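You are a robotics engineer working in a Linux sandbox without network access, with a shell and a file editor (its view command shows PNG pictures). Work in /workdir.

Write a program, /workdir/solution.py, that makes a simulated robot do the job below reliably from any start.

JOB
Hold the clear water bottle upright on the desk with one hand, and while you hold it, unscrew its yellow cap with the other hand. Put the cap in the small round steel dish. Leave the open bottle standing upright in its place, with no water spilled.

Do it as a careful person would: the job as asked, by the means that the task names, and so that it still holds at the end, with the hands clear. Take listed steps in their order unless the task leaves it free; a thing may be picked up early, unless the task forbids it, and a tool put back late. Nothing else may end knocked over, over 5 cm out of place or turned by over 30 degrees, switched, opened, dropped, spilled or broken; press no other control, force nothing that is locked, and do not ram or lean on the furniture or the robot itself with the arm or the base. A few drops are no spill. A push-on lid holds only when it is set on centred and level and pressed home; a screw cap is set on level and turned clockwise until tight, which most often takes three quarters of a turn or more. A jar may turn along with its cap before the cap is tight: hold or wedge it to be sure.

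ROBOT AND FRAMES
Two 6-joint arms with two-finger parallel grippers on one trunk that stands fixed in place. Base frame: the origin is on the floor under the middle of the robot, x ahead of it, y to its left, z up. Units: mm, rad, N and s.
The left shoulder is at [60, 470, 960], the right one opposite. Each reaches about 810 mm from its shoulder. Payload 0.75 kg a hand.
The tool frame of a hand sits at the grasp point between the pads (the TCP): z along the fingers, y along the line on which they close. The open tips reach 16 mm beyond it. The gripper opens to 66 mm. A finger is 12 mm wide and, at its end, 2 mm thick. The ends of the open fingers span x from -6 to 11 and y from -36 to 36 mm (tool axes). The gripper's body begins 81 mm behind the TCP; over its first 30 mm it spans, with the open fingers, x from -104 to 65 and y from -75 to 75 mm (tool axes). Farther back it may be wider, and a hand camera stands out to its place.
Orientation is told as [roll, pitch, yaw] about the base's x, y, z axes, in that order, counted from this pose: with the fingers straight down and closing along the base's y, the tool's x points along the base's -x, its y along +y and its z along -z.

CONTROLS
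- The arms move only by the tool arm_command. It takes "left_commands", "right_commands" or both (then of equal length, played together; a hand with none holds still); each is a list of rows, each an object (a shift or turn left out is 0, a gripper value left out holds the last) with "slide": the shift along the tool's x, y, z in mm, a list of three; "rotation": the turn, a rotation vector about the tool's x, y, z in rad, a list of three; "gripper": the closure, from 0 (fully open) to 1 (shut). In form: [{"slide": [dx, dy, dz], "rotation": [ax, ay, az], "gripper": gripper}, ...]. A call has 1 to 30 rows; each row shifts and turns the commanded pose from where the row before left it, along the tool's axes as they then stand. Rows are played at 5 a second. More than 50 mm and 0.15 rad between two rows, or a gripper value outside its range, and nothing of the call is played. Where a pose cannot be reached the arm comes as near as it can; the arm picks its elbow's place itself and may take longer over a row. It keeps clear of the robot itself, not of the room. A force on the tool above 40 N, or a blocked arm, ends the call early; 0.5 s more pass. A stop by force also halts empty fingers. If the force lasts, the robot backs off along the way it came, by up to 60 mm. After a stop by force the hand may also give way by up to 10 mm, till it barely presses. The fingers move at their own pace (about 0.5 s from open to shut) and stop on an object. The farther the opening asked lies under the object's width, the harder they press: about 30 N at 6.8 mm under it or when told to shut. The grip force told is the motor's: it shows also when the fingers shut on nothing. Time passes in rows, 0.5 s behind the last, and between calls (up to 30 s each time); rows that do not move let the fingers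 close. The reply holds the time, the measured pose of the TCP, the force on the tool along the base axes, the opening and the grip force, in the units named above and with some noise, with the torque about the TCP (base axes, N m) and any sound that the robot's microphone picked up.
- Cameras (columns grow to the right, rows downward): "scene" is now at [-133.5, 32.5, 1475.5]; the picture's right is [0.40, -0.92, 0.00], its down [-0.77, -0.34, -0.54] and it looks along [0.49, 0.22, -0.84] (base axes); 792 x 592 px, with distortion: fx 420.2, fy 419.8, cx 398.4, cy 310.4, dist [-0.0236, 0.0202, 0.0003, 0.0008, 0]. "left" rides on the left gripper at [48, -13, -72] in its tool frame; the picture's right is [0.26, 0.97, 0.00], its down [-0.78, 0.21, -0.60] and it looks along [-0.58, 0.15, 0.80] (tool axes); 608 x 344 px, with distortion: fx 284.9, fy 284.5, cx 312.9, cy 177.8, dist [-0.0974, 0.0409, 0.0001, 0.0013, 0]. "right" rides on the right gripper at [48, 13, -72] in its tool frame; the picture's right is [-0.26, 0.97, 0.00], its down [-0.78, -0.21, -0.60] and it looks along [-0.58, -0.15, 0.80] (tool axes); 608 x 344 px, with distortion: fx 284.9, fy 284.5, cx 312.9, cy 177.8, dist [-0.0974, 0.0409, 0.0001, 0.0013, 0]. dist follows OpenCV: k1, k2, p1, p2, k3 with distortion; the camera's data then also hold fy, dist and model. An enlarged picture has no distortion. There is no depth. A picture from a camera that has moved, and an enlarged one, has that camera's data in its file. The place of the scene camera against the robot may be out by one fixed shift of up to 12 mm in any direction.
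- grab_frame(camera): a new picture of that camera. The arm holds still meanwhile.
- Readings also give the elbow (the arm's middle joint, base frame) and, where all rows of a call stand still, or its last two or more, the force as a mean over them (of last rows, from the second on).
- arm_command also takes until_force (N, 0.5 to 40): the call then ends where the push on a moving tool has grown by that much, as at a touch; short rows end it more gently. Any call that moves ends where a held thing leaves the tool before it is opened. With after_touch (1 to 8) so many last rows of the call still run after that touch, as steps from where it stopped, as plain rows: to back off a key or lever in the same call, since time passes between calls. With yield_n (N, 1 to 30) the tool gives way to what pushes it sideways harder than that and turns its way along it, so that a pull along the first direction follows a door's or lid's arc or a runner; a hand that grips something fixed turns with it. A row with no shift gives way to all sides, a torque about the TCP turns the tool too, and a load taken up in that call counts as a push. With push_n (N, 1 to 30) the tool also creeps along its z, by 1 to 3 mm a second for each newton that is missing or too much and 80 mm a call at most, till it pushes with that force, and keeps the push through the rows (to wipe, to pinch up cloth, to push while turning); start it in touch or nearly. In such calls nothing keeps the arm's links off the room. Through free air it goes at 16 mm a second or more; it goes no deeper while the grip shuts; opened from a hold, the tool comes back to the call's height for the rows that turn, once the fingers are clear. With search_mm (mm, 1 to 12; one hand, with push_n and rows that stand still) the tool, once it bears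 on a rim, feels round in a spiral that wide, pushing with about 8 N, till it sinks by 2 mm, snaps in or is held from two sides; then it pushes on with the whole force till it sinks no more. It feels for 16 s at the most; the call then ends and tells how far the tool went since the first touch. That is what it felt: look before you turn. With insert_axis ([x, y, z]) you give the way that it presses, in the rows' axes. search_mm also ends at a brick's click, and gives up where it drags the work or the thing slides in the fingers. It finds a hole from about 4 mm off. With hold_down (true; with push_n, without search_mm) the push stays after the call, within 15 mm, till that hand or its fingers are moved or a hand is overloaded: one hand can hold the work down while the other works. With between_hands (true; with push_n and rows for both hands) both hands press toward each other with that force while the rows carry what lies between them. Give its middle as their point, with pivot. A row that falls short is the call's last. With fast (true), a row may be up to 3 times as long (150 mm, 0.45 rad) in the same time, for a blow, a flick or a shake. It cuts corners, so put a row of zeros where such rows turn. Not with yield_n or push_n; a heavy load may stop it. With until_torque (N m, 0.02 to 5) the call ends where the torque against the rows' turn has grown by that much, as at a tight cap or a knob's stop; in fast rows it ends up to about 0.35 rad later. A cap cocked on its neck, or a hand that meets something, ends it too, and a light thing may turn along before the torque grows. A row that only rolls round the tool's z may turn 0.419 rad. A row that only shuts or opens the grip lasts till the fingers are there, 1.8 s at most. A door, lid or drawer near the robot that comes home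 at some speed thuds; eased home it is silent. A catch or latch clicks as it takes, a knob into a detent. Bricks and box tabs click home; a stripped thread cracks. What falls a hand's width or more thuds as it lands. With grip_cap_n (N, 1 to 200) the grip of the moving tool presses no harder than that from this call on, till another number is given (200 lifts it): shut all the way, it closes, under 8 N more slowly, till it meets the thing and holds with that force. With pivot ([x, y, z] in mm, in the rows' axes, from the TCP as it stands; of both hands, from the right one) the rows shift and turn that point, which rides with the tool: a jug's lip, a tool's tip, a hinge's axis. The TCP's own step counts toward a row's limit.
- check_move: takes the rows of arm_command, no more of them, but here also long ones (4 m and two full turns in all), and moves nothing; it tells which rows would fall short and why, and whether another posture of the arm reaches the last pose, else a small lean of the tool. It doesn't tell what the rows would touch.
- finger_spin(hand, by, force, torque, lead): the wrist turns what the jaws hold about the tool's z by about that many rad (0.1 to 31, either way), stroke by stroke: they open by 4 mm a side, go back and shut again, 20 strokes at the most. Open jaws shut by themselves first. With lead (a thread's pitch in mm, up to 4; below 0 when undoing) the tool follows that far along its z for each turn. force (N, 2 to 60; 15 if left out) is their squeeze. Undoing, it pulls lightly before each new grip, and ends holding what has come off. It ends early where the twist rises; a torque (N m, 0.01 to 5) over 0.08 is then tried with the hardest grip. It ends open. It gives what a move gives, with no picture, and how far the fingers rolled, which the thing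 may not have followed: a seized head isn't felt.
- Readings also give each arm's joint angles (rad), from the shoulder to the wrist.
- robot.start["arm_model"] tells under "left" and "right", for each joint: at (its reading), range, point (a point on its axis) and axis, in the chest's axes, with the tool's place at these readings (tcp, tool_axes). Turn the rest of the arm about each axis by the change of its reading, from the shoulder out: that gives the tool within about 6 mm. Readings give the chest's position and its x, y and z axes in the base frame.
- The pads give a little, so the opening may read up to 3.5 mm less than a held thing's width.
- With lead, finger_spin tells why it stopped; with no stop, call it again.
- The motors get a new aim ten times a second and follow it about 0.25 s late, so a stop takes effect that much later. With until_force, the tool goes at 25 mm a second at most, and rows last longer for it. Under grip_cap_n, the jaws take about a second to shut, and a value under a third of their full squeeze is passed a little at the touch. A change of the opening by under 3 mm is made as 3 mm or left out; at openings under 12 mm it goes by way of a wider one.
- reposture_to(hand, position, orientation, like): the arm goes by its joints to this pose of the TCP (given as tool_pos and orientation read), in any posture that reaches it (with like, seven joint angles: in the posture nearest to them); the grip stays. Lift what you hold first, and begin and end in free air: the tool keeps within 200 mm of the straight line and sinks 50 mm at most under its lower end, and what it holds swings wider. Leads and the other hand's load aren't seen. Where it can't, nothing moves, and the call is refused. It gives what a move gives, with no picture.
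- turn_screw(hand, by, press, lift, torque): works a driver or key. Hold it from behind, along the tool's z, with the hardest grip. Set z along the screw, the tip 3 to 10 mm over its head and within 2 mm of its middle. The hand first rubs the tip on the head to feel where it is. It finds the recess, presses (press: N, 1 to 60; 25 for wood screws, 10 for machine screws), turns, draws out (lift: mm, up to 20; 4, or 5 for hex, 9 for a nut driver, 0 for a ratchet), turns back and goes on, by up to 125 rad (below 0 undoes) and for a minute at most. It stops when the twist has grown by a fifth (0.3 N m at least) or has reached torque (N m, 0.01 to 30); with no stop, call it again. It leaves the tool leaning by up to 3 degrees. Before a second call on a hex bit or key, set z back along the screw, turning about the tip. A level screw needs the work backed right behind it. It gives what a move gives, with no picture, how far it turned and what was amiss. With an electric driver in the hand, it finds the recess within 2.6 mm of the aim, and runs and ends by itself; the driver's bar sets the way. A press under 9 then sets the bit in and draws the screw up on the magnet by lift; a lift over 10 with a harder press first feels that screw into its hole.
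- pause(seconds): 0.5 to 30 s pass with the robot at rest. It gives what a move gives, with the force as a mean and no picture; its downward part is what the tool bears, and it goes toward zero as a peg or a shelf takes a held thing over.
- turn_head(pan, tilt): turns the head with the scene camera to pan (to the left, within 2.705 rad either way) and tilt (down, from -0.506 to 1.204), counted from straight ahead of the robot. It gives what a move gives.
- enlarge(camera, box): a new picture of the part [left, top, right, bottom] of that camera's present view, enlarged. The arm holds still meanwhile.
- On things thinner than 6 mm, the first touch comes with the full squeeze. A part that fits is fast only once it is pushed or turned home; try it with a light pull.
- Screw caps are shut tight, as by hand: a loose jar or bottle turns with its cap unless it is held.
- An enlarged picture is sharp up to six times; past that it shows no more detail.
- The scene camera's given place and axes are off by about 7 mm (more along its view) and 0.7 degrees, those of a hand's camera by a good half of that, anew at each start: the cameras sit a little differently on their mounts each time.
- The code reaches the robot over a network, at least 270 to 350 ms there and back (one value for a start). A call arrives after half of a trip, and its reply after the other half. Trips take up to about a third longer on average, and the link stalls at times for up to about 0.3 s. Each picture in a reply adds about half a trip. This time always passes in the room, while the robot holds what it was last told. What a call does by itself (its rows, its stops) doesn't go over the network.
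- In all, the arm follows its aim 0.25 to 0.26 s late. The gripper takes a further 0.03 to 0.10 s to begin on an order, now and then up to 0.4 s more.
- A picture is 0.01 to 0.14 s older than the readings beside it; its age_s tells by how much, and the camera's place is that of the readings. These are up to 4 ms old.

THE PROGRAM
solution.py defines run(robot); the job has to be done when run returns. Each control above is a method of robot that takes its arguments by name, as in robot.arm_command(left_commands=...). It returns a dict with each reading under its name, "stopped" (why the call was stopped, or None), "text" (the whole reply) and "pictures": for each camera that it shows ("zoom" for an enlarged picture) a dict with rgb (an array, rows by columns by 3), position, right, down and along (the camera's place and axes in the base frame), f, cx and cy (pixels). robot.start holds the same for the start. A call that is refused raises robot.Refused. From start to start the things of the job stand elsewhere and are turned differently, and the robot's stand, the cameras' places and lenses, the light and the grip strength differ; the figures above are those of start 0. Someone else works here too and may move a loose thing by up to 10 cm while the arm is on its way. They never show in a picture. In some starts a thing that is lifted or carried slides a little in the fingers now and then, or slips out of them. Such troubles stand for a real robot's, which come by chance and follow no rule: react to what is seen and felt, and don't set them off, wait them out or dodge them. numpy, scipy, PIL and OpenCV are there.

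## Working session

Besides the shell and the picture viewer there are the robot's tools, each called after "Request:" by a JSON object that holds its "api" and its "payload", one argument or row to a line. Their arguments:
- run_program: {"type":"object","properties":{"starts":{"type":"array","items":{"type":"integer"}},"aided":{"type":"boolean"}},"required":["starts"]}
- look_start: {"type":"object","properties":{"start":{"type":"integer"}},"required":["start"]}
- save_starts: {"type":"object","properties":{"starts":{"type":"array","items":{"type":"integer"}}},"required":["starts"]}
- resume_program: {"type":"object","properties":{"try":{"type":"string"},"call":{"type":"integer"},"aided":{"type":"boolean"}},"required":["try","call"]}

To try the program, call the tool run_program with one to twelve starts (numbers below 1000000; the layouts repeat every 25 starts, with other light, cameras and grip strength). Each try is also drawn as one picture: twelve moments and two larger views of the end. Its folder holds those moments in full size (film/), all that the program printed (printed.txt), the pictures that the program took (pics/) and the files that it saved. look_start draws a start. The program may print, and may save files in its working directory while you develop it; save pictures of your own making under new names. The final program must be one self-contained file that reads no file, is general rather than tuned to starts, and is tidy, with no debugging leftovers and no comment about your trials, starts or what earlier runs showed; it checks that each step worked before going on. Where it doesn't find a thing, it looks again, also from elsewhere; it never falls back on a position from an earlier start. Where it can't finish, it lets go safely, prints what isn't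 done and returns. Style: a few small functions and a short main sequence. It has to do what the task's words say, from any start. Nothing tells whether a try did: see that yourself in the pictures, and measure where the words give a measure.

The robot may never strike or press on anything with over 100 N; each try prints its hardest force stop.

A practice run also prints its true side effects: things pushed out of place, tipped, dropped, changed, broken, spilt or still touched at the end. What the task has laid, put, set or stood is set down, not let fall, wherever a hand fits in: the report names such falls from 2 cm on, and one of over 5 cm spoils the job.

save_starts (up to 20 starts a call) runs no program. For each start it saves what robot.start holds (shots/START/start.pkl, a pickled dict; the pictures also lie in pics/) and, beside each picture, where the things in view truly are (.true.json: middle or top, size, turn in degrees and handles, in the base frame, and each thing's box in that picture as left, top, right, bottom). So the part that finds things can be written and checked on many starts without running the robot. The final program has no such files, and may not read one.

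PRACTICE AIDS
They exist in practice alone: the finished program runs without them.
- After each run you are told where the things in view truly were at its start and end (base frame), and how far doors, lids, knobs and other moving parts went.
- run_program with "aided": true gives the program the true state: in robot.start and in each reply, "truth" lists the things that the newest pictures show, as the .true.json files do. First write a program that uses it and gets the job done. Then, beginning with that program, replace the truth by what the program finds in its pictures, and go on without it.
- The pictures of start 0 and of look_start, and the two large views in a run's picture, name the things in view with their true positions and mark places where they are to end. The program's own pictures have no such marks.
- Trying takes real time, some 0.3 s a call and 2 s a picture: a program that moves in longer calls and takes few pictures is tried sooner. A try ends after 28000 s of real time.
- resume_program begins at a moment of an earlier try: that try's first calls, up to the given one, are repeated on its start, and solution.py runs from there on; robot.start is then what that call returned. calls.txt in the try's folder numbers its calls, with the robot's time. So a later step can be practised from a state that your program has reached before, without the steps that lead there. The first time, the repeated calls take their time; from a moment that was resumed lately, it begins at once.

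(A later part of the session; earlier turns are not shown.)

Request:
{"api": "run_program", "payload": {
  "starts": [6,5,2],
  "aided": true
}}

```text
start 6: the program ran to its end; ended at 160 s after 93 calls; force stops 0; side effects: none; picture: runs/012_start6/film.png
truly, at the start (base frame, mm): water bottle middle [421.0, -90.0, 856.0], turned 168.0 degrees; lid middle [421.0, -90.0, 960.0], turned 168.0 degrees; steel screw dish middle [530.0, -180.0, 760.0], turned -90.0 degrees; new sealing strip length middle [650.0, -234.0, 753.0], turned to -0.0 degrees (shut 0.0, open 50.0); new sealing strip length middle [650.0, -276.0, 753.0], turned to -0.0 degrees (shut 0.0, open 50.0); new sealing strip length middle [650.0, -192.0, 753.0], turned to 0.0 degrees (shut 0.0, open 50.0); new sealing strip middle [650.0, -150.0, 754.0], turned -90.0 degrees
truly, at the end (base frame, mm): water bottle middle [422.0, -90.0, 856.0], turned 168.0 degrees
truly, parts that move: new sealing strip length turns from 0 (shut) to 50 (open) degrees: -0 at the start, -0 to -0 on the way, -0 at the end; new sealing strip length turns from 0 (shut) to 50 (open) degrees: -0 at the start, -0 to -0 on the way, -0 at the end; new sealing strip length turns from 0 (shut) to 50 (open) degrees: 0 at the start, 0 to 0 on the way, 0 at the end; new sealing strip length turns from 0 (shut) to 50 (open) degrees: -0 at the start, -0 to -0 on the way, -0 at the end; new sealing strip length turns from 0 (shut) to 50 (open) degrees: -0 at the start, -0 to -0 on the way, -0 at the end; new sealing strip length turns from 0 (shut) to 50 (open) degrees: 0 at the start, 0 to 0 on the way, 0 at the end; grey mouse left button slides from 0 (shut) to 1 (open) mm: -0 at the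 start, -0 to -0 on the way, -0 at the end
.1 0.2 0.6] lag [[2, -1], [42, 12], [-5, -10]] s[1 1 0] F[-5.3, -4.8, 7.3] Tz 0.1 w30.7 CONTACT
#77 right grip (40.7,) {} -> w=40.6 F=0.0 at [ 533.5 -178.6  761.4]
#78 t=134 r move [ 533.5 -178.6  786.4] rot(z=-53,t=17) err [ -3.4  -0.  -10.9] lag [[2, 1], [61, 12], [-3, -10]] s[1 0 0] F[-5.4, -2.4, -9.2] Tz -0.12 w40.6
#79 t=136 r move [ 556.2 -209.1  871.2] rot(z=-53,t=17) err [ 4.2  3.7 -3.3] lag [[3, 1], [61, 20], [-7, -10]] s[0 1 0] F[-33.9, -13.3, -3.1] Tz -0.06 w40.6
#80 PIC right w[423, -90, 857] y168 t1 l[532, -180, 760] y-45 t0 s[532, -178, 760] y-90 t0
   find_loose_cap -> None  [0.2s]
   match_edges -> ([ 536.8 -176.2  747. ], 0.69)  [0.1s]
   find_dish -> [ 536.8 -176.2  747. ]  [0.1s]
   put_in_dish -> False  [0.8s]
#81 t=139 r move [ 472.8 -240.  1090. ] rot(z=-53,t=17) err [-0.6 -3.5  2.2] lag [[-2, -2], [47, 20], [7, -10]] s[0 0 0] F[1.5, 0.8, -6.4] Tz -0.13 w40.6
#82 t=142 r swing [ 290. -400. 1130.] rot(z=17,t=0) err [ 3.4  2.  -4.4] lag [[4, -2], [26, 20], [7, -6]] s[0 0 1] F[11.0, 4.3, 10.9] Tz 0.0 w40.6
#83 left grip (66.0,) {} -> w=66.1 F=0.1 at [ 429.9 -118.8  866.7]
#84 t=146 l move [ 429.9 -118.8  951. ] rot(z=-57,t=83) err [-0.7 -0.8 -5.3] lag [[0, 0], [53, 5], [11, -7]] s[0 0 0] F[1.5, 0.1, -10.3] Tz -0.06 w66.1
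#85 t=149 l move [381.7 -43.9 976.6] rot(z=-57,t=83) err [-0.8  0.9  3.7] lag [[0, 0], [43, 5], [11, -3]] s[0 0 1] F[8.9, -15.6, -5.6] Tz 0.01 w66.1
#86 t=151 l move [ 381.  -43. 1090.] rot(z=-57,t=83) err [-1.1  1.4 -0.4] lag [[-1, -1], [39, 5], [20, -3]] s[0 0 0] F[0.5, 0.8, -10.2] Tz -0.02 w66.1
#87 t=154 l swing [ 290.  400. 1130.] rot(z=-17,t=0) err [  2.7  -1.8 -10. ] lag [[-1, -5], [24, 5], [15, -3]] s[1 0 0] F[0.3, -1.5, -7.8] Tz 0.02 w66.1
#88 t=155 l swing [ 290.  400. 1130.] rot(z=-17,t=0) err [ 2.4 -1.3 -9.2] lag [[-1, -4], [22, 5], [14, -3]] s[1 0 0] F[2.6, -2.0, -7.3] Tz 0.0 w66.1
#89 t=156 r swing [ 290. -400. 1130.] rot(z=17,t=0) err [ 2.1  0.6 -5.4] lag [[-1, -2], [18, 18], [7, 4]] s[0 0 1] F[3.9, 2.1, 1.4] Tz -0.02 w40.6
#91 PIC scene w[422, -90, 856] y168 t0
   spot_cap -> Cap([ 526.5 -166.2  759. ], ax[  2.3 -11.6], 0.87)  [0.3s]
   match_edges -> ([ 532.8 -166.8  741. ], 0.80)  [0.2s]
   find_dish -> [ 532.8 -166.8  741. ]  [0.2s]
   spot_loose_cap -> (Cap([ 526.5 -166.2  759. ], ax[  2.3 -11.6], 0.87), True)  [0.5s]
#92 t=160 r swing [ 290. -400. 1130.] rot(z=17,t=0) err [ 2.   0.5 -5.3] lag [[-1, -2], [18, 18], [4, 4]] s[1 0 0] F[4.6, 1.0, 1.1] Tz -0.03 w40.6
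#93 PIC scene w[422, -90, 856] y168 t0

start 5: the program ran to its end; ended at 136 s after 98 calls; force stops 1, the hardest at 40 N; side effects: water bottle is still touched; picture: runs/012_start5/film.png
truly, at the start (base frame, mm): water bottle middle [429.0, 93.0, 856.0], turned 100.0 degrees; lid middle [429.0, 93.0, 960.0], turned 100.0 degrees; steel screw dish middle [480.0, -130.0, 760.0], turned -90.0 degrees
truly, at the end (base frame, mm): water bottle middle [431.0, 95.0, 857.0], turned 99.0 degrees; lid middle [432.0, 96.0, 960.0], turned 99.0 degrees; new sealing strip length middle [600.0, 26.0, 753.0], turned to -0.0 degrees (shut 0.0, open 50.0); new sealing strip length middle [600.0, -16.0, 753.0], turned to -0.0 degrees (shut 0.0, open 50.0); new sealing strip length middle [600.0, -58.0, 753.0], turned to 0.0 degrees (shut 0.0, open 50.0); steel screw dish middle [480.0, -130.0, 760.0], turned -90.0 degrees; new sealing strip middle [600.0, -100.0, 754.0], turned -90.0 degrees; new sealing strip length middle [600.0, -142.0, 753.0], turned to 0.0 degrees (shut 0.0, open 50.0); power lead connector middle [710.0, -120.0, 755.0], turned 0.0 degrees
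truly, parts that move: new sealing strip length turns from 0 (shut) to 50 (open) degrees: -0 at the start, -0 to -0 on the way, -0 at the end; new sealing strip length turns from 0 (shut) to 50 (open) degrees: -0 at the start, -0 to -0 on the way, -0 at the end; new sealing strip length turns from 0 (shut) to 50 (open) degrees: 0 at the start, 0 to 0 on the way, 0 at the end; new sealing strip length turns from 0 (shut) to 50 (open) degrees: 0 at the start, 0 to 0 on the way, 0 at the end; new sealing strip length turns from 0 (shut) to 50 (open) degrees: -0 at the start, -0 to -0 on the way, -0 at the end; new sealing strip length turns from 0 (shut) to 50 (open) degrees: -0 at the start, -0 to -0 on the way, -0 at the end
 lag [[-2, -15], [33, -15], [17, -16]] s[1 1 1] F[11.9, 16.3, 27.0] Tz -0.05 w55.5
#84 t=120 r move [436.   92.5 965.1] rot(z=22,t=43) err [2.  0.6 8.3] lag [[-2, -15], [33, -15], [-4, -16]] s[1 1 0] F[-8.2, -28.3, 11.5] Tz 0.34 w54.6
#85 t=121 r move [436.   92.5 965.1] rot(z=22,t=43) err [ 1.3 -0.6  7.8] lag [[-2, -15], [33, -15], [-4, -29]] s[1 1 1] F[11.7, 13.5, 27.3] Tz 0.28 w55.2
#86 !! arm_command stopped=stopped in row 2 (right hand): the force on the tool passed its limit at 40 N (the readings are from after the stop) (hand on the other arm); the commanded pose is now the measured one []
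#87 t=124 r move [436.   92.5 965.1] rot(z=22,t=43) err [ 0.7 -0.4  8.4] lag [[-1, -15], [33, -15], [0, -29]] s[0 1 0] F[-11.2, -26.7, 0.0] Tz 0.31 w55.5
#88 t=125 r move [436.   92.5 965.1] rot(z=22,t=43) err [ 0.7 -0.9  7.8] lag [[-1, -15], [33, -15], [0, -15]] s[1 1 1] F[10.3, 15.8, 19.8] Tz 0.0 w55.5
#89 PIC right w[430, 94, 857] y99 t0 l[430, 94, 960] y99 t0 s[480, -130, 760] y-90 t0
   find_cap -> Cap([432.9  92.8 967.1], ax[-0.4  2.9], 0.35)  [0.0s]
#90 t=127 r move [432.9  92.7 965.3] rot(z=22,t=42) err [ 4.  -0.6  8. ] lag [[-1, -15], [33, -15], [2, -15]] s[1 1 0] F[-6.4, -25.4, 7.1] Tz 0.44 w54.9
#91 t=128 r move [432.9  92.7 965.3] rot(z=22,t=42) err [ 3.3 -1.6  8.3] lag [[-1, -15], [33, -15], [2, -14]] s[1 1 1] F[14.1, 14.0, 20.3] Tz 0.26 w55.2
#92 t=129 r move [432.9  92.7 965.3] rot(z=22,t=42) err [ 3.  -1.8  8.3] lag [[-1, -15], [33, -15], [-7, -14]] s[1 1 0] F[-3.6, -27.5, 5.9] Tz 0.35 w54.9
#93 t=130 r move [432.9  92.7 965.3] rot(z=22,t=42) err [ 2.8 -2.5  8.2] lag [[-1, -15], [33, -15], [-7, -11]] s[1 1 1] F[3.4, -12.9, 11.6] Tz 0.37 w54.9
#94 t=132 r move [432.9  92.7 965.3] rot(z=22,t=42) err [ 2.6 -2.6  8.6] lag [[-1, -15], [33, -15], [2, -11]] s[1 1 0] F[-0.3, -24.8, 8.4] Tz 0.34 w54.6
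#95 t=133 r move [432.9  92.7 965.3] rot(z=22,t=42) err [ 4.  -0.8  9.6] lag [[-1, -15], [33, -15], [-1, -11]] s[1 1 0] F[-2.9, -29.7, 6.6] Tz 0.45 w54.0
#96 t=134 r move [432.9  92.7 965.3] rot(z=22,t=42) err [ 4.6 -0.   9.8] lag [[-1, -15], [33, -15], [-3, -11]] s[1 1 0] F[-2.6, -30.9, 7.0] Tz 0.46 w54.0
#97 t=135 r move [432.9  92.7 965.3] rot(z=22,t=42) err [ 4.3 -0.4  9.6] lag [[-1, -15], [33, -15], [-3, -29]] s[1 1 1] F[3.0, -17.4, 12.0] Tz 0.37 w54.3
#98 PIC right w[431, 95, 857] y99 t1 l[432, 96, 960] y99 t1 s[480, -130, 760] y-90 t0
   find_cap -> Cap([434.9  95.2 967.5], ax[-0.5  3.2], 0.54)  [0.1s]
Not done: the fingers can't be set around the cap.

start 2: the program ran to its end; ended at 94 s after 56 calls; force stops 0; side effects: none; picture: runs/012_start2/film.png
truly, at the start (base frame, mm): water bottle middle [419.0, 162.0, 856.0], turned 106.0 degrees; lid middle [419.0, 162.0, 960.0], turned 106.0 degrees; new foam gasket middle [652.0, -430.0, 753.0], turned -90.0 degrees
truly, at the end (base frame, mm): water bottle middle [419.0, 162.0, 856.0], turned 106.0 degrees; lid middle [419.0, 162.0, 960.0], turned 106.0 degrees
truly, parts that move: new sealing strip length turns from 0 (shut) to 50 (open) degrees: -0 at the start, -0 to -0 on the way, -0 at the end; new sealing strip length turns from 0 (shut) to 50 (open) degrees: -0 at the start, -0 to -0 on the way, -0 at the end; new sealing strip length turns from 0 (shut) to 50 (open) degrees: 0 at the start, 0 to 0 on the way, 0 at the end; new sealing strip length turns from 0 (shut) to 50 (open) degrees: 0 at the start, 0 to 0 on the way, 0 at the end; new sealing strip length turns from 0 (shut) to 50 (open) degrees: -0 at the start, -0 to -0 on the way, -0 at the end
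t0
   find_cap -> Cap([421.9 162.8 969.3], ax[-2.8 -3.5], 0.25)  [0.1s]
#40 t=66 r move [418.5 156.7 959.3] rot(z=60,t=83) err [ 1.4  0.  -2.4] lag [[1, -1], [25, 8], [16, -4]] s[0 1 0] F[-11.9, -19.4, 2.5] Tz 0.01 w66.0
#41 PIC right w[419, 162, 856] y106 t0 l[419, 162, 960] y106 t0 s[530, -130, 760] y-90 t0
   find_cap -> None  [0.1s]
   close_in -> None  [0.3s]
#42 t=69 r move [ 419.9  156.8 1090. ] rot(z=60,t=83) err [  2.5   2.3 -19.5] lag [[0, -1], [52, 8], [16, -4]] s[0 0 0] F[-0.6, -1.4, -9.7] Tz 0.01 w66.0
#43 t=72 r swing [ 290. -400. 1130.] rot(z=17,t=0) err [ 4.8  3.1 -5.6] lag [[8, -1], [22, 8], [16, 0]] s[0 0 1] F[11.7, 5.2, 7.9] Tz 0.03 w66.0
#45 PIC scene w[419, 162, 856] y106 t0 l[419, 162, 960] y106 t0
   spot_cap -> Cap([393.4 159.6 966. ], ax[21.6  7. ], 3.12)  [0.0s]
#46 t=78 r swing [ 296.3  -23.9 1076. ] rot(z=62,t=81) err [ 1.4 -0.9 -1.3] lag [[8, -3], [22, 1], [16, 0]] s[1 1 1] F[1.0, 1.9, 7.4] Tz -0.07 w66.0
#47 t=80 r move [315.9  13.1 956. ] rot(z=62,t=83) err [-1.2  2.  -0.8] lag [[8, -3], [22, 4], [11, 0]] s[1 1 0] F[-5.4, -12.1, 5.8] Tz 0.03 w66.0
#48 PIC right w[419, 162, 856] y106 t0 l[419, 162, 960] y106 t0 s[530, -130, 760] y-90 t0
   find_cap -> Cap([434.5 178.  974.4], ax[-1.9 -2.8], 0.31)  [0.0s]
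#49 t=84 r move [391.3 103.3 964.4] rot(z=60,t=83) err [ 3.7 -1.8 -0.7] lag [[4, -3], [22, 7], [12, 0]] s[0 1 0] F[-9.8, -15.8, 3.3] Tz -0.01 w66.0
#50 PIC right w[419, 162, 856] y106 t0 l[419, 162, 960] y106 t0 s[530, -130, 760] y-90 t0
   find_cap -> Cap([422.1 162.8 969.9], ax[-2.5 -4.2], 0.39)  [0.1s]
#51 t=86 r move [401.4 126.7 959.9] rot(z=60,t=83) err [-1.4  1.2  0.7] lag [[4, -1], [22, 7], [10, 0]] s[1 1 0] F[-8.8, -17.3, 2.8] Tz -0.01 w66.0
#52 PIC right w[419, 162, 856] y106 t0 l[419, 162, 960] y106 t0 s[530, -130, 760] y-90 t0
   find_cap -> Cap([421.7 163.  969.5], ax[-2.3 -2.5], 0.14)  [0.1s]
#53 t=88 r move [418.3 156.9 959.5] rot(z=60,t=83) err [ 0.5 -0.6 -0.9] lag [[1, -1], [22, 7], [10, 0]] s[0 1 0] F[-12.7, -19.0, 3.7] Tz -0.01 w66.0
#54 PIC right w[419, 162, 856] y106 t0 l[419, 162, 960] y106 t0 s[530, -130, 760] y-90 t0
   find_cap -> None  [0.1s]
   close_in -> None  [0.3s]
#55 t=90 r move [ 418.8  156.4 1090. ] rot(z=60,t=83) err [  3.    2.3 -22.1] lag [[0, -1], [52, 7], [13, 0]] s[0 0 0] F[1.1, -1.6, -9.1] Tz 0.02 w66.0
#56 t=94 r swing [ 290. -400. 1130.] rot(z=17,t=0) err [ 4.6  2.2 -5.4] lag [[5, -1], [23, 7], [13, -1]] s[0 0 1] F[9.0, 3.6, 5.3] Tz -0.02 w66.0
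Not done: the bottle can't be gripped.
```

```bash
cd /workdir && cat dev/main.py
```

```text
"""Hold the water bottle, unscrew its cap and put the cap in the steel dish.

Lengths are in mm and angles in rad, in the base frame unless said otherwise. The arms' readings are
less exact than the job needs, so each hand finds its target anew with its own camera.
"""
import warnings
from collections import namedtuple

import cv2
import numpy as np
from numpy.linalg import norm
from scipy.ndimage import map_coordinates
from scipy.optimize import least_squares
from scipy.spatial.transform import Rotation

UP = np.array([0., 0., 1.])
DESK, CAP_TOP, TRAVEL = 750., 966., 1060.  # heights
CAP_RADIUS, CAP_HEIGHT, THREAD_PITCH = 15.7, 13., 4.
# Outlines as (radius, height): the cap with the ring under it, from its top; the bare cap, from its middle.
CAP_ON_BOTTLE = np.array([(14.05, 0), (14.75, -.6), (15.3, -1.5), (15.65, -3), (15.75, -12.5), (15.5, -18.45)])
BARE_CAP = np.array([(14.9, 6.5), (15.7, 5), (15.7, -5), (14.9, -6.5)])
DISH_CIRCLES = ((39.3, 18.), (26.6, 0.))  # rim and floor, from the middle of the floor
DISH_FLOOR = DESK + 2

UPPER_ARM, FOREARM, SHOULDER_LIMIT = 305.94, 300., 1.415
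# Least and greatest lag of waist, shoulder and elbow, each when moving back and when moving on.
LAG_LIMITS = np.array([[(-5, 10, -10), (-15, -15, -35)], [(15, 80, 40), (5, 25, 15)]]) / 1000
OPEN = 66.
PAD = np.array([2., 0., 11.])  # tool frame: the point between the pads by which a hand is steered
WRIST = np.array([0., 0., -200.])
# Tool frame: ends of the edges of one finger that the hand camera sees, with y from the finger's tip.
FINGER_EDGES = np.array([
    [(-2.02, -.14, 14), (-18.92, 4.62, -30)], [(-.72, 2.47, -8), (-11.31, 5.5, -35)],
    [(3.19, 2.48, -8), (7.07, 5.06, -30)], [(9.24, 3.6, 12), (16.07, 21.05, -25)],
    [(9.34, .24, 12), (15.75, 4.78, -25)], [(7.8, -.35, 16), (-.2, -.35, 16.07)]])
# Tool frame: balls (x, y, z, radius) that enclose the gripper.
GRIPPER = np.array([(3, 27, 8, 9), (3, -27, 8, 9), (-2, 36, -25, 22), (-2, -36, -25, 22), (-4, 42, -60, 30),
                    (-4, -42, -60, 30), (0, 50, -100, 40), (0, -50, -100, 40), (45, 0, -75, 28),
                    (-75, 0, -125, 38), (0, 0, -145, 42)], float)

Cap = namedtuple('Cap', 'place axis misfit')
Hold = namedtuple('Hold', 'drop tilt depth')


class Failed(Exception):
    """The job can't be finished."""


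# ---- Geometry

def unit(vector):
    return vector / norm(vector)


def apart(a, b):
    """Level distance between two points."""
    return norm((a - b)[:2])


def turned(vector):
    return Rotation.from_rotvec(vector).as_matrix()


def frame(heading, tilt):
    """Tool axes with the fingers tilted from straight down toward the heading, and closing level."""
    return Rotation.from_euler('yz', [np.pi - tilt, heading]).as_matrix()


def circle(count):
    angles = np.linspace(0, 2 * np.pi, count, endpoint=False)
    return np.stack([np.cos(angles), np.sin(angles)], 1)


def grid(*axes):
    return np.stack(np.meshgrid(*axes), -1).reshape(-1, len(axes))


# ---- Pictures

def project(picture, points):
    rays = points - picture['position']
    depth = np.maximum(rays @ picture['along'], 1)
    x, y = rays @ picture['right'] / depth, rays @ picture['down'] / depth
    k1, k2, p1, p2, k3 = picture.get('dist', np.zeros(5))
    r2 = np.minimum(x * x + y * y, 3)
    gain = 1 + r2 * (k1 + r2 * (k2 + r2 * k3))
    x, y = x * gain + 2 * p1 * x * y + p2 * (r2 + 2 * x * x), y * gain + 2 * p2 * x * y + p1 * (r2 + 2 * y * y)
    return np.stack([picture['f'] * x + picture['cx'], picture.get('fy', picture['f']) * y + picture['cy']], -1)


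def match_edges(picture, curves, shifts, step, blur):
    """The shift that lays the curves best on edges in the picture, refined from the given ones, and its score."""
    grey = np.log(picture['rgb'].mean(2) + 10)
    for sigma in (blur, 1., .8):
        slopes = np.gradient(cv2.GaussianBlur(grey, (0, 0), sigma))
        pixels = project(picture, curves + shifts[:, None, None])
        du, dv = np.moveaxis(np.gradient(pixels, axis=2), -1, 0)
        gv, gu = (map_coordinates(slope, [pixels[..., 1], pixels[..., 0]], order=1) for slope in slopes)
        across = (gu * dv - gv * du) / (np.hypot(du, dv) + 1e-9) / (np.hypot(gu, gv) + .03)
        scores = np.abs(across.mean(2)).mean(1)
        best, step = shifts[scores.argmax()], step / 3
        shifts = best + step * grid(*[np.arange(-5, 6)] * 3)
    return best, scores.max()


def find_dish(picture, near=None):
    """Middle of the dish's floor, close to a given place or anywhere on the desk; None if it isn't seen."""
    curves = np.concatenate([np.c_[radius * circle(36), np.full(36, height)].reshape(6, 6, 3)
                             for radius, height in DISH_CIRCLES])
    if near is None:
        places = grid(np.arange(280, 680, 4.), np.arange(-420, 200, 4.), [DISH_FLOOR])
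    else:
        places = near + grid(np.arange(-45, 46, 3.), np.arange(-45, 46, 3.), np.arange(-24, 25, 6.))
    place, score = match_edges(picture, curves, places, 3., 1.5 if near is None else 2.5)
    if near is None:
        place = on_level(picture, place, DISH_FLOOR)
    return place if score > (.62 if near is None else .42) else None


def on_level(picture, point, height):
    """Where the line of sight through a point meets a height."""
    ray = point - picture['position']
    return picture['position'] + ray * (height - picture['position'][2]) / ray[2]


def yellow_outlines(picture):
    """Convex outlines of the yellow patches, largest first."""
    rgb = cv2.GaussianBlur(picture['rgb'], (0, 0), .8)
    hue, saturation, _ = cv2.split(cv2.cvtColor(rgb, cv2.COLOR_RGB2HSV))
    yellowness = rgb[..., :2].min(2).astype(int) - rgb[..., 2]
    mask = ((hue >= 19) & (hue <= 36) & (saturation > 70) & (yellowness > 45)).astype(np.uint8)
    mask = cv2.morphologyEx(mask, cv2.MORPH_CLOSE, np.ones((5, 5), np.uint8))
    contours = cv2.findContours(mask, cv2.RETR_EXTERNAL, cv2.CHAIN_APPROX_SIMPLE)[0]
    hulls = sorted(map(cv2.convexHull, contours), key=cv2.contourArea, reverse=True)
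    return [hull[:, 0].astype(float) for hull in hulls[:8] if cv2.contourArea(hull) > 25]


def fit_cap(picture, outline, shape, axis, stiffness=(1.5, 30), top_only=False):
    """Pose in which a round shape has this outline.

    The stiffness holds the axis near the given one, against leaning sideways and toward the camera.
    """
    ways = circle(48)
    lens = np.array([[picture['f'], 0, picture['cx']], [0, picture['f'], picture['cy']], [0, 0, 1]])
    flat = cv2.undistortPoints(outline[:, None], lens, np.array(picture.get('dist', np.zeros(5))))[:, 0]
    rays = np.c_[flat, np.ones(len(flat))] @ np.array([picture['right'], picture['down'], picture['along']])
    rays /= norm(rays, axis=1, keepdims=True)
    distance = 2.2 * CAP_RADIUS / norm(rays[:, None] - rays, axis=2).max()
    guess = picture['position'] + distance * unit(rays.mean(0)) - axis * (shape[0, 1] + shape[-1, 1]) / 2
    sideways = unit(np.cross(axis, rays.mean(0)))
    leans = np.array([sideways, np.cross(axis, sideways)])
    footward = unit(project(picture, guess - axis) - project(picture, guess))
    used = ways[ways @ footward < .55] if top_only else ways
    seen = (outline @ used.T).max(0)

    def misfit(pose):
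        spin = turned(np.cross(axis, pose[3:] @ leans))
        body = shape[:, 1, None, None] * axis + shape[:, 0, None, None] * (ways @ leans)
        extent = (project(picture, pose[:3] + body.reshape(-1, 3) @ spin.T) @ used.T).max(0)
        return np.r_[(extent - seen) * distance / picture['f'], pose[3:] * stiffness]

    pose = np.r_[guess, 0, 0]
    for loss, scale in (('soft_l1', 1.), ('cauchy', .1 + distance / 1500)):
        fit = least_squares(misfit, pose, x_scale=[1, 1, 1, .03, .03], loss=loss, f_scale=scale, max_nfev=20)
        pose = fit.x
    return Cap(pose[:3], unit(axis + pose[3:] @ leans), np.percentile(np.abs(fit.fun[:-2]), 75))


def find_cap(picture, near, axis=UP, **how):
    """The cap on the bottle, close to a given place; None if it isn't seen."""
    caps = [fit_cap(picture, outline, CAP_ON_BOTTLE, axis, **how) for outline in yellow_outlines(picture)[:3]]
    caps = [cap for cap in caps if cap.misfit < 1 and apart(cap.place, near) < 140 and abs(cap.place[2] - near[2]) < 45]
    return min(caps, key=lambda cap: cap.misfit, default=None)


def spot_cap(picture, shape, axes, height):
    """A cap of this shape at about this height anywhere over the desk; None if none is seen."""
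    found = []
    for outline in yellow_outlines(picture):
        cap = min((fit_cap(picture, outline, shape, axis, (15, 15)) for axis in axes), key=lambda cap: cap.misfit)
        place = on_level(picture, cap.place, height)
        size_error = abs(np.log(abs((cap.place - picture['position'])[2] / (place - picture['position'])[2])))
        if cap.misfit < 2 and size_error < .25 and 240 < place[0] < 720 and abs(place[1]) < 650:
            found.append(Cap(place, cap.axis, cap.misfit + 5 * size_error))
    return min(found, key=lambda cap: cap.misfit, default=None)


def spot_bottle(picture):
    return spot_cap(picture, CAP_ON_BOTTLE, [UP], CAP_TOP)


LYING_AXES = [UP, *np.c_[circle(8)[:4], np.zeros(4)]]


def spot_loose_cap(picture):
    """The cap lying anywhere on the desk and whether it is in the dish; None if it isn't seen."""
    cap = spot_cap(picture, BARE_CAP, LYING_AXES, DESK + 9)
    if cap is None:
        return None
    dish = find_dish(picture, cap.place)
    return cap, dish is not None and apart(on_level(picture, dish, DISH_FLOOR), cap.place) < 24


def find_loose_cap(picture, near):
    caps = [fit_cap(picture, outline, BARE_CAP, axis, (3, 3)) for outline in yellow_outlines(picture)[:3] for axis in LYING_AXES]
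    caps = [cap for cap in caps if cap.misfit < 1 and apart(cap.place, near) < 60 and abs(cap.place[2] - near[2]) < 40]
    return min(caps, key=lambda cap: cap.misfit, default=None)


# ---- Arms

class Hand:
    """One arm, steered by the point between its pads.

    Waist, shoulder and elbow stop short of their command by a lag that depends on the way they last
    moved. The lags are measured after each move and allowed for in the next.
    """

    def __init__(self, robot, name):
        self.robot, self.name, self.side = robot, name, 1 if name == 'left' else -1
        self.shoulder = np.add(robot.start['arm_model'][name]['point'][1], robot.start['chest position'])
        self.lag = np.array([[.002, .03, .012], [-.002, .006, -.004]])  # by joint, moving back and on
        self.sense = np.zeros(3, int)
        self.read(robot.start)
        self.aim, self.rot, self.droop = (self.tcp, self.axes), self.axes, np.zeros(3)
        self.held = None  # middle and axis of the cap that it carries, in the tool frame
        self.camera_shift = self.calibrate(robot.start['pictures'][name])

    def read(self, reply):
        self.tcp = np.array(reply[self.name + '_tool_pos'])
        self.axes = Rotation.from_euler('xyz', reply[self.name + '_orientation']).as_matrix() * [-1, 1, -1]
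        self.point = self.tcp + self.axes @ PAD
        self.angles = self.solve(self.tcp + self.axes @ WRIST)
        self.width = reply[self.name + '_gripper_width']
        self.joints = np.array(reply[self.name + '_joint angles'])

    def calibrate(self, picture):
        """How far the hand camera truly sits from its given place, from the fingers in its picture."""
        share = np.linspace(0, 1, 16)[:, None]
        edges = FINGER_EDGES[:, None, 0] * (1 - share) + FINGER_EDGES[:, None, 1] * share + [0, self.width / 2, 0]
        curves = self.tcp + np.concatenate([edges, edges * [1, -1, 1]]) @ self.axes.T
        return -match_edges(picture, curves, grid(*[np.arange(-12., 13)] * 3), 1., 2.)[0] @ self.axes

    def look(self):
        picture = self.robot.grab_frame(camera=self.name)['pictures'][self.name]
        return {**picture, 'position': picture['position'] + self.axes @ self.camera_shift}

    def heading_to(self, point):
        return np.arctan2(*(point - self.shoulder)[1::-1])

    def solve(self, wrist):
        """Waist angle, upper arm's angle from upright and elbow's bend that bring the wrist to a place."""
        offset = wrist - self.shoulder
        span = min(norm(offset), UPPER_ARM + FOREARM - .01)
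        at_shoulder = np.arccos((span ** 2 + UPPER_ARM ** 2 - FOREARM ** 2) / (2 * span * UPPER_ARM))
        at_wrist = np.arccos((span ** 2 + FOREARM ** 2 - UPPER_ARM ** 2) / (2 * span * FOREARM))
        return np.array([self.heading_to(wrist), np.arccos(unit(offset)[2]) - at_shoulder, at_shoulder + at_wrist])

    def links(self, angles):
        """Elbow, wrist and the forearm's axes."""
        upper, fore = Rotation.from_euler('yz', [(angles[1], angles[0]), (angles[1] + angles[2], angles[0])]).as_matrix()
        elbow = self.shoulder + UPPER_ARM * upper[:, 2]
        return elbow, elbow + FOREARM * fore[:, 2], fore

    def reaches(self, point, rot, bend=.48):
        angles = self.solve(point + rot @ (WRIST - PAD))
        return angles[1] < SHOULDER_LIMIT - .01 and bend < angles[2] < 2.7

    def within_reach(self, point, rot, span=588.):
        """The point, drawn in level toward the shoulder if the arm would be stretched there."""
        offset = point + rot @ (WRIST - PAD) - self.shoulder
        excess = norm(offset[:2]) - np.sqrt(span ** 2 - offset[2] ** 2)
        return point - max(excess, 0) * unit(offset * [1, 1, 0])

    def balls(self, point, rot):
        """Balls (x, y, z, radius) that enclose gripper and forearm in a pose."""
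        elbow, wrist, _ = self.links(self.solve(point + rot @ (WRIST - PAD)))
        centres = np.r_[point + (GRIPPER[:, :3] - PAD) @ rot.T, np.linspace(wrist, elbow, 7)]
        return np.c_[centres, np.r_[GRIPPER[:, 3], np.full(7, 45.)]]

    def rows_to(self, tcp, axes):
        """Rows that take the commanded pose to this one."""
        start, start_axes = self.aim
        turn = Rotation.from_matrix(start_axes.T @ axes).as_rotvec()
        count = int(max(norm(tcp - start) / 48, norm(turn) / .145)) + 1
        self.aim = tcp, axes
        return [{'slide': ((tcp - start) / count @ start_axes @ turned(turn * i / count)).tolist(),
                 'rotation': (turn / count).tolist()} for i in range(count)]

    def send(self, rows, **options):
        """Play the rows; False if they were stopped."""
        for i in range(0, len(rows), 30):
            reply = self.robot.arm_command(**{self.name + '_commands': rows[i:i + 30]}, **options)
            self.read(reply)
            if reply['stopped']:
                self.aim, self.rot, self.droop = (self.tcp, self.axes), self.axes, np.zeros(3)
                return False
        return True

    def learn(self, ordered):
        """Note the lags after a free move, and as droop the part of the error that they don't explain."""
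        low, high = LAG_LIMITS[:, self.sense, range(3)]
        lag = np.clip(self.angles - ordered, low, high)
        self.lag[self.sense, range(3)] = lag
< truncated lines 306-373 >
...""
    for pan, tilt in ((0, .85), (-.35, .95), (.35, .95)):
        robot.turn_head(pan=pan, tilt=tilt)
        found = detect(robot.grab_frame(camera='scene')['pictures']['scene'])
        if found is not None:
            return found
    for hand in hands:
        for x, y in ((400, 260), (420, 80), (400, 420)):
            place = np.array([x, y * hand.side, TRAVEL + 20])
            hand.rise()
            rot = frame(hand.heading_to(place), 0)
            hand.move(hand.within_reach(place, rot), rot)
            found = detect(hand.look())
            if found is not None:
                break
        if not hand.has_cap():
            hand.park()
        if found is not None:
            return found
    raise Failed(f"the {what} can't be found")


# ---- Holding the bottle

# Ways to hold the bottle, best first: height, the hand's tilt, and how far the pad point lies past its axis.
HOLDS = ((865, 1.45, 23), (880, 1.37, 20), (888, 1.37, 14), (912, 1.42, 11), (915, 1.42, 4))


def plan_hold(hand, top):
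    """The best way to hold the bottle that the hand reaches, or None."""
    heading = hand.heading_to(top)
    for height, tilt, depth in HOLDS:
        rot = frame(heading, tilt)
        if hand.reaches(top - (CAP_TOP - height) * UP + depth * rot[:, 2], rot, .32):
            return Hold(CAP_TOP - height, tilt, depth)
    return None


def close_in(hand, top):
    """Bring the open fingers around the cap from the side; its top as last seen, or None if it was lost."""
    far = min(190, apart(top, hand.shoulder) - 330)
    rot = frame(hand.heading_to(top), 1.42)
    hand.swing(top - (far + 20) * rot[:, 2] * [1, 1, 0] + 110 * UP, rot)
    axes = [UP]
    for gap in (far, 110, 65, 30, 0):
        hold = plan_hold(hand, top)
        if hold is None:
            return None
        rot = frame(hand.heading_to(top), hold.tilt)
        x, y, _ = np.median(axes[-3:], axis=0) @ rot
        rot = rot @ turned(np.arctan(y / x) * UP * (gap < 50))
        hand.settle(top - 10 * UP + (hold.depth - gap) * rot[:, 2] * [1, 1, 0], rot, within=5 if gap else 2)
        cap = find_cap(hand.look(), top, top_only=True)
        if cap is None or gap < far and apart(cap.place, top) > 25:
            return None
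        top = cap.place
        axes += [cap.axis] * (gap > 50)
    return top


def let_go(hand):
    """Open, rise along the bottle to where it is thin, back away and park."""
    hand.grip(OPEN)
    if hand.point[2] < CAP_TOP - 25:
        hand.settle(np.r_[hand.point[:2], CAP_TOP - 15], within=10, pace=8)
    hand.move(hand.within_reach(hand.point - 90 * hand.rot[:, 2] + 20 * UP, hand.rot), pace=15)
    hand.park()


def hold_bottle(robot, left, right):
    """Grip the bottle; gives the hand that holds, the other, and the cap's top."""
    for _ in range(4):
        top = search(robot, (left, right), spot_bottle, 'bottle').place
        to_left, to_right = apart(top, left.shoulder), apart(top, right.shoulder)
        holder, turner = (left, right) if to_right < max(to_left, 685) and to_left > 465 else (right, left)
        if plan_hold(holder, top) is None:
            raise Failed('the bottle is out of reach')
        top = close_in(holder, top)
        if top is None or plan_strokes(turner, top) is None:
            holder.park()
            continue
        drop, tilt, depth = plan_hold(holder, top)
        place = top - drop * UP + depth * holder.rot[:, 2] * [1, 1, 0]
        holder.settle(np.r_[place[:2], top[2] - 35], pace=8)
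        holder.settle(place, within=4, pace=6)
        holder.grip(0, force=20)
        if holder.width > 40:
            return holder, turner, top
        let_go(holder)
    raise Failed("the bottle can't be gripped")


# ---- Unscrewing

def plan_strokes(hand, top):
    """The least tilt at which the hand can swing well about the cap, and how far to either side."""
    heading, best = hand.heading_to(top), None
    for tilt in (0, .25, .35, .45, .55, .65, .75, .85, .95, 1.05):
        sweeps = np.arange(.25, .8, .05) if tilt else [1.45]
        sweeps = [sweep for sweep in sweeps if hand.reaches(top + 8 * UP, frame(heading + sweep, tilt))]
        if sweeps and (best is None or sweeps[-1] > best[1]):
            best = tilt, sweeps[-1]
        if best and best[1] > .58:
            break
    return best


def straddle(hand, cap, heading, tilt, square_up=False):
    """Set the open fingers around the cap, square to its axis; gives the cap as last seen."""
    sink = 10 - 6.6 * np.sin(tilt) - 5 * np.cos(tilt)
    for _ in range(5):
        hand.settle(cap.place - sink * cap.axis, turned(np.cross(UP, cap.axis)) @ frame(heading, tilt), pace=22)
        if square_up:
            seen = find_cap(hand.look(), cap.place)
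        else:
            seen = find_cap(hand.look(), cap.place, cap.axis, stiffness=(100, 100), top_only=True)
        if seen is None:
            heading += .12 * np.sign(hand.heading_to(cap.place) - heading)
            continue
        askew, cap = norm(seen.axis - cap.axis), seen
        if norm(cap.place - sink * cap.axis - hand.point) < 2.4 and askew < .035:
            return cap
    if seen is None or norm(cap.place - sink * cap.axis - hand.point) > 4:
        raise Failed("the fingers can't be set around the cap")
    return cap


def yellow_length(hand, axis):
    """How long the cap and the ring under it look along their axis, in mm."""
    picture = hand.look()
    middle, lower = project(picture, hand.point - np.outer([5, 6], axis))
    near = [o for o in yellow_outlines(picture) if norm(o.mean(0) - middle) < 110 and np.ptp(o[:, 0]) > 25]
    if not near:
        raise Failed("the cap isn't seen between the fingers")
    return np.ptp(np.concatenate(near) @ unit(lower - middle)) / norm(lower - middle)


def comes_off(hand, axis):
    """Pull lightly, and see whether the cap leaves the ring behind."""
    start, length = hand.point, yellow_length(hand, axis)
    for pull in (9, 14, 19):
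        hand.move(start + pull * UP, pace=5, free=False)
        if hand.point[2] - start[2] > 6:
            break
    if yellow_length(hand, axis) > length + 2.5:
        return True
    hand.move(start, pace=5, free=False)
    return False


def look_down_on(hand, top):
    """The cap as the hand that is to turn it sees it from above."""
    tilt, sweep = plan_strokes(hand, top)
    for share in (1, 0, -1):
        rot = frame(hand.heading_to(top) + share * sweep, tilt)
        for place in (top - 80 * rot[:, 2] + 40 * UP, top - 65 * rot[:, 2]):
            hand.move(hand.within_reach(place, rot), rot)
        cap = find_cap(hand.look(), top)
        if cap is not None and plan_strokes(hand, cap.place):
            return cap._replace(axis=UP)
    raise Failed("the cap isn't seen within reach")


def unscrew(hand, top):
    """Turn the cap stroke by stroke until it lifts off; gives where this hand saw its top."""
    cap = look_down_on(hand, top)
    top, heading = cap.place, hand.heading_to(cap.place)
    tilt, sweep = plan_strokes(hand, top)
    hand.grip(56)
    rot = frame(heading + sweep, tilt)
    hand.settle(hand.within_reach(top + 18 * UP, rot), rot, within=5)
    cap = straddle(hand, cap, heading + sweep, tilt, square_up=True)
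    end, end_rot, end_axis = hand.point, hand.rot, cap.axis
    for stroke in range(1, int(8 / sweep)):
        cap = straddle(hand, cap, heading - sweep, tilt, square_up=stroke == 1)
        hand.grip(0)
        if not hand.has_cap():
            raise Failed("the cap can't be gripped")
        held = (cap.place - CAP_HEIGHT / 2 * cap.axis - hand.point) @ hand.axes, cap.axis @ hand.axes
        turns = stroke * sweep / np.pi
        hand.move(end + min(turns, 1.2) * THREAD_PITCH * UP, end_rot, pace=18, free=False)
        if turns > .4 and comes_off(hand, end_axis):
            hand.held = held
            hand.move(hand.within_reach(hand.point + 15 * UP, hand.rot, 596.), pace=6)
            hand.rise(TRAVEL - 30)
            return top
        hand.grip(56)
    raise Failed("the cap doesn't come off")


# ---- Bringing the cap to the dish

def bottle_balls(top):
    return np.array([(*top[:2], z, 34 if z < 910 else 22) for z in np.arange(DESK + 10, CAP_TOP, 20)])


def way_down(hand, target, rot):
    """Places on the way from the travel height down to a target on the desk."""
    hover = target - 120 * rot[:, 2]
    return np.array([hand.within_reach(np.r_[hover[:2], TRAVEL - 30], rot), hover, target])


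def best_frame(hand, target, obstacles, wish=lambda rot: 0):
    """Cost and tool axes of the best way down to a place on the desk: in reach, clear, and as wished."""
    options = []
    for turn, tilt in grid(np.linspace(-1.5, 1.5, 13), np.linspace(-.6, .6, 13)):
        rot = frame(hand.heading_to(target) + turn, tilt)
        way = way_down(hand, target, rot)
        forearm = hand.links(hand.solve(target + rot @ (WRIST - PAD)))[2]
        if hand.reaches(way[1], rot) and hand.reaches(way[2], rot) and forearm[:, 0] @ rot[:, 2] > .25:
            balls = np.concatenate([hand.balls(place, rot) for place in (*np.linspace(*way[:2], 4), way[1:].mean(0), way[2])])
            room = (norm(balls[:, None, :3] - obstacles[:, :3], axis=2) - balls[:, None, 3] - obstacles[:, 3]).min()
            if room > 0:
                options.append(((max(45 - room, 0) / 15) ** 2 + .1 * abs(turn) + 2 * tilt ** 2 + wish(rot), rot))
    return min(options, key=lambda option: option[0], default=(np.inf, None))


def come_over(hand, target, obstacles, wish):
    """Bring the hand to hover over a place on the desk."""
    rot = best_frame(hand, target, obstacles, wish)[1]
    if rot is None:
        raise Failed(f'the {hand.name} hand has no clear way down to the desk')
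    entry, hover, _ = way_down(hand, target, rot)
    hand.rise(entry[2])
    halfway = (hand.point + entry) / 2
    upright = frame(hand.heading_to(halfway), 0)
    hand.move(hand.within_reach(halfway, upright), upright)
    hand.move(entry, rot)
    hand.settle(hover, within=6, pace=22)


def level_cap(hand):
    """A wish for poses in which the carried cap lies level."""
    return lambda rot: norm((rot @ hand.held[1])[:2]) ** 2


def set_down(hand, spot):
    """Lower the cap till it is just over a spot, let it go and back off."""
    middle, axis = (hand.axes @ vector for vector in hand.held)
    place = spot - middle + (CAP_HEIGHT / 2 * abs(axis[2]) + CAP_RADIUS * norm(axis[:2]) + 3) * UP
    hand.settle(place + 18 * UP, within=3)
    hand.move(place, pace=6, free=False)
    hand.grip(hand.width + 10)
    hand.held = None
    hand.move(hand.point + 25 * UP, pace=8)
    hand.move(spot - 130 * hand.rot[:, 2])


def put_in_dish(robot, hand, dish, obstacles):
    """Set the cap in the dish; True if it is then seen to lie there."""
    for _ in range(3):
        come_over(hand, dish + 12 * UP, obstacles, level_cap(hand))
        seen = find_dish(hand.look(), dish)
        if seen is not None:
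            hand.settle(seen - 80 * hand.rot[:, 2], within=4)
            seen = find_dish(hand.look(), seen)
        if not hand.has_cap():
            return False
        if seen is not None:
            set_down(hand, seen)
            picture = hand.look()
            cap, seen = find_loose_cap(picture, seen), find_dish(picture, seen)
            return cap is not None and seen is not None and apart(cap.place, seen) < 22
        hand.rise()
        dish = search(robot, [hand], find_dish, 'dish')
    raise Failed("the dish isn't seen from above")


def is_bare(picture, spot):
    """Whether the picture shows nothing but plain desk around a spot."""
    grey = np.log(cv2.GaussianBlur(picture['rgb'].mean(2), (0, 0), 1) + 10)
    pixels = project(picture, spot + grid(np.arange(-32, 33, 2.), np.arange(-32, 33, 2.), [0]))
    return map_coordinates(np.hypot(*np.gradient(grey)), pixels.T[::-1], order=1, cval=1).max() < .07


def lay_down(robot, hand, takers, bottle, dish):
    """Set the cap on a bare spot of the desk that these hands all get down to."""
    obstacles = np.r_[bottle_balls(bottle), [(*dish, 42)]]
    picture = robot.grab_frame(camera='scene')['pictures']['scene']
    spots = grid(min(bottle[0], dish[0]) + np.array([0, 35]), np.arange(-120, 121, 30), [bottle[2] - CAP_TOP + DESK])
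    costs = [sum(best_frame(taker, spot + 10 * UP, obstacles)[0] for taker in takers)
             + 5 * (not is_bare(picture, np.r_[spot[:2], DESK])) for spot in spots]
    spot = spots[np.argmin(costs)]
    come_over(hand, spot + 10 * UP, obstacles, level_cap(hand))
    if hand.has_cap():
        set_down(hand, spot)


def pick_up(hand, cap, obstacles):
    """Take the cap from the desk, across its round side."""
    hand.grip(52)
    come_over(hand, cap.place, obstacles, lambda rot: 20 * (rot[:, 1] @ cap.axis) ** 2)
    for back in (55, 22, 0):
        cap = find_loose_cap(hand.look(), cap.place)
        if cap is None:
            return
        place = cap.place + (5 * abs(cap.axis[2]) - 2) * UP
        if back:
            hand.settle(place - back * hand.rot[:, 2], within=2 + back / 25)
    hand.move(place, pace=6, free=False)
    hand.grip(0)
    held = (cap.place - hand.point) @ hand.axes, cap.axis @ hand.axes
    hand.move(hand.point + 25 * UP, pace=8)
    hand.move(place - 120 * hand.rot[:, 2])
    hand.held = held if hand.has_cap() else None


def fetch_to_dish(robot, left, right, bottle, dish):
    """Bring the cap to the dish from wherever it is, by way of the desk if only the left hand gets at it."""
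    obstacles = bottle_balls(bottle)
    for _ in range(6):
        if left.held and left.has_cap():
            lay_down(robot, left, (left, right), bottle, dish)
            left.park()
        elif right.held and right.has_cap():
            if put_in_dish(robot, right, dish, obstacles):
                return
        else:
            left.park()
            right.park()
            cap, in_dish = search(robot, (right, left), spot_loose_cap, 'cap')
            if in_dish:
                return
            hand = right if best_frame(right, cap.place, obstacles)[0] < 6 else left
            pick_up(hand, cap, np.r_[obstacles, [(*dish, 20)]])
    raise Failed("the cap can't be brought to the dish")


def run(robot):
    left, right = Hand(robot, 'left'), Hand(robot, 'right')
    try:
        left.park()
        right.park()
        dish = search(robot, [right], find_dish, 'dish')
        holder, turner, top = hold_bottle(robot, left, right)
        bottle = unscrew(turner, top)
        done = turner is right and put_in_dish(robot, right, dish, np.r_[bottle_balls(bottle), left.balls(left.point, left.rot)])
        if turner is left:
            left.move(left.within_reach(np.array([bottle[0], bottle[1] + 170, TRAVEL]), left.rot))
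        else:
            right.park()
        let_go(holder)
        if not done:
            fetch_to_dish(robot, left, right, bottle, dish)
            right.park()
        robot.grab_frame(camera='scene')
    except Failed as reason:
        print(f'Not done: {reason}.')
```

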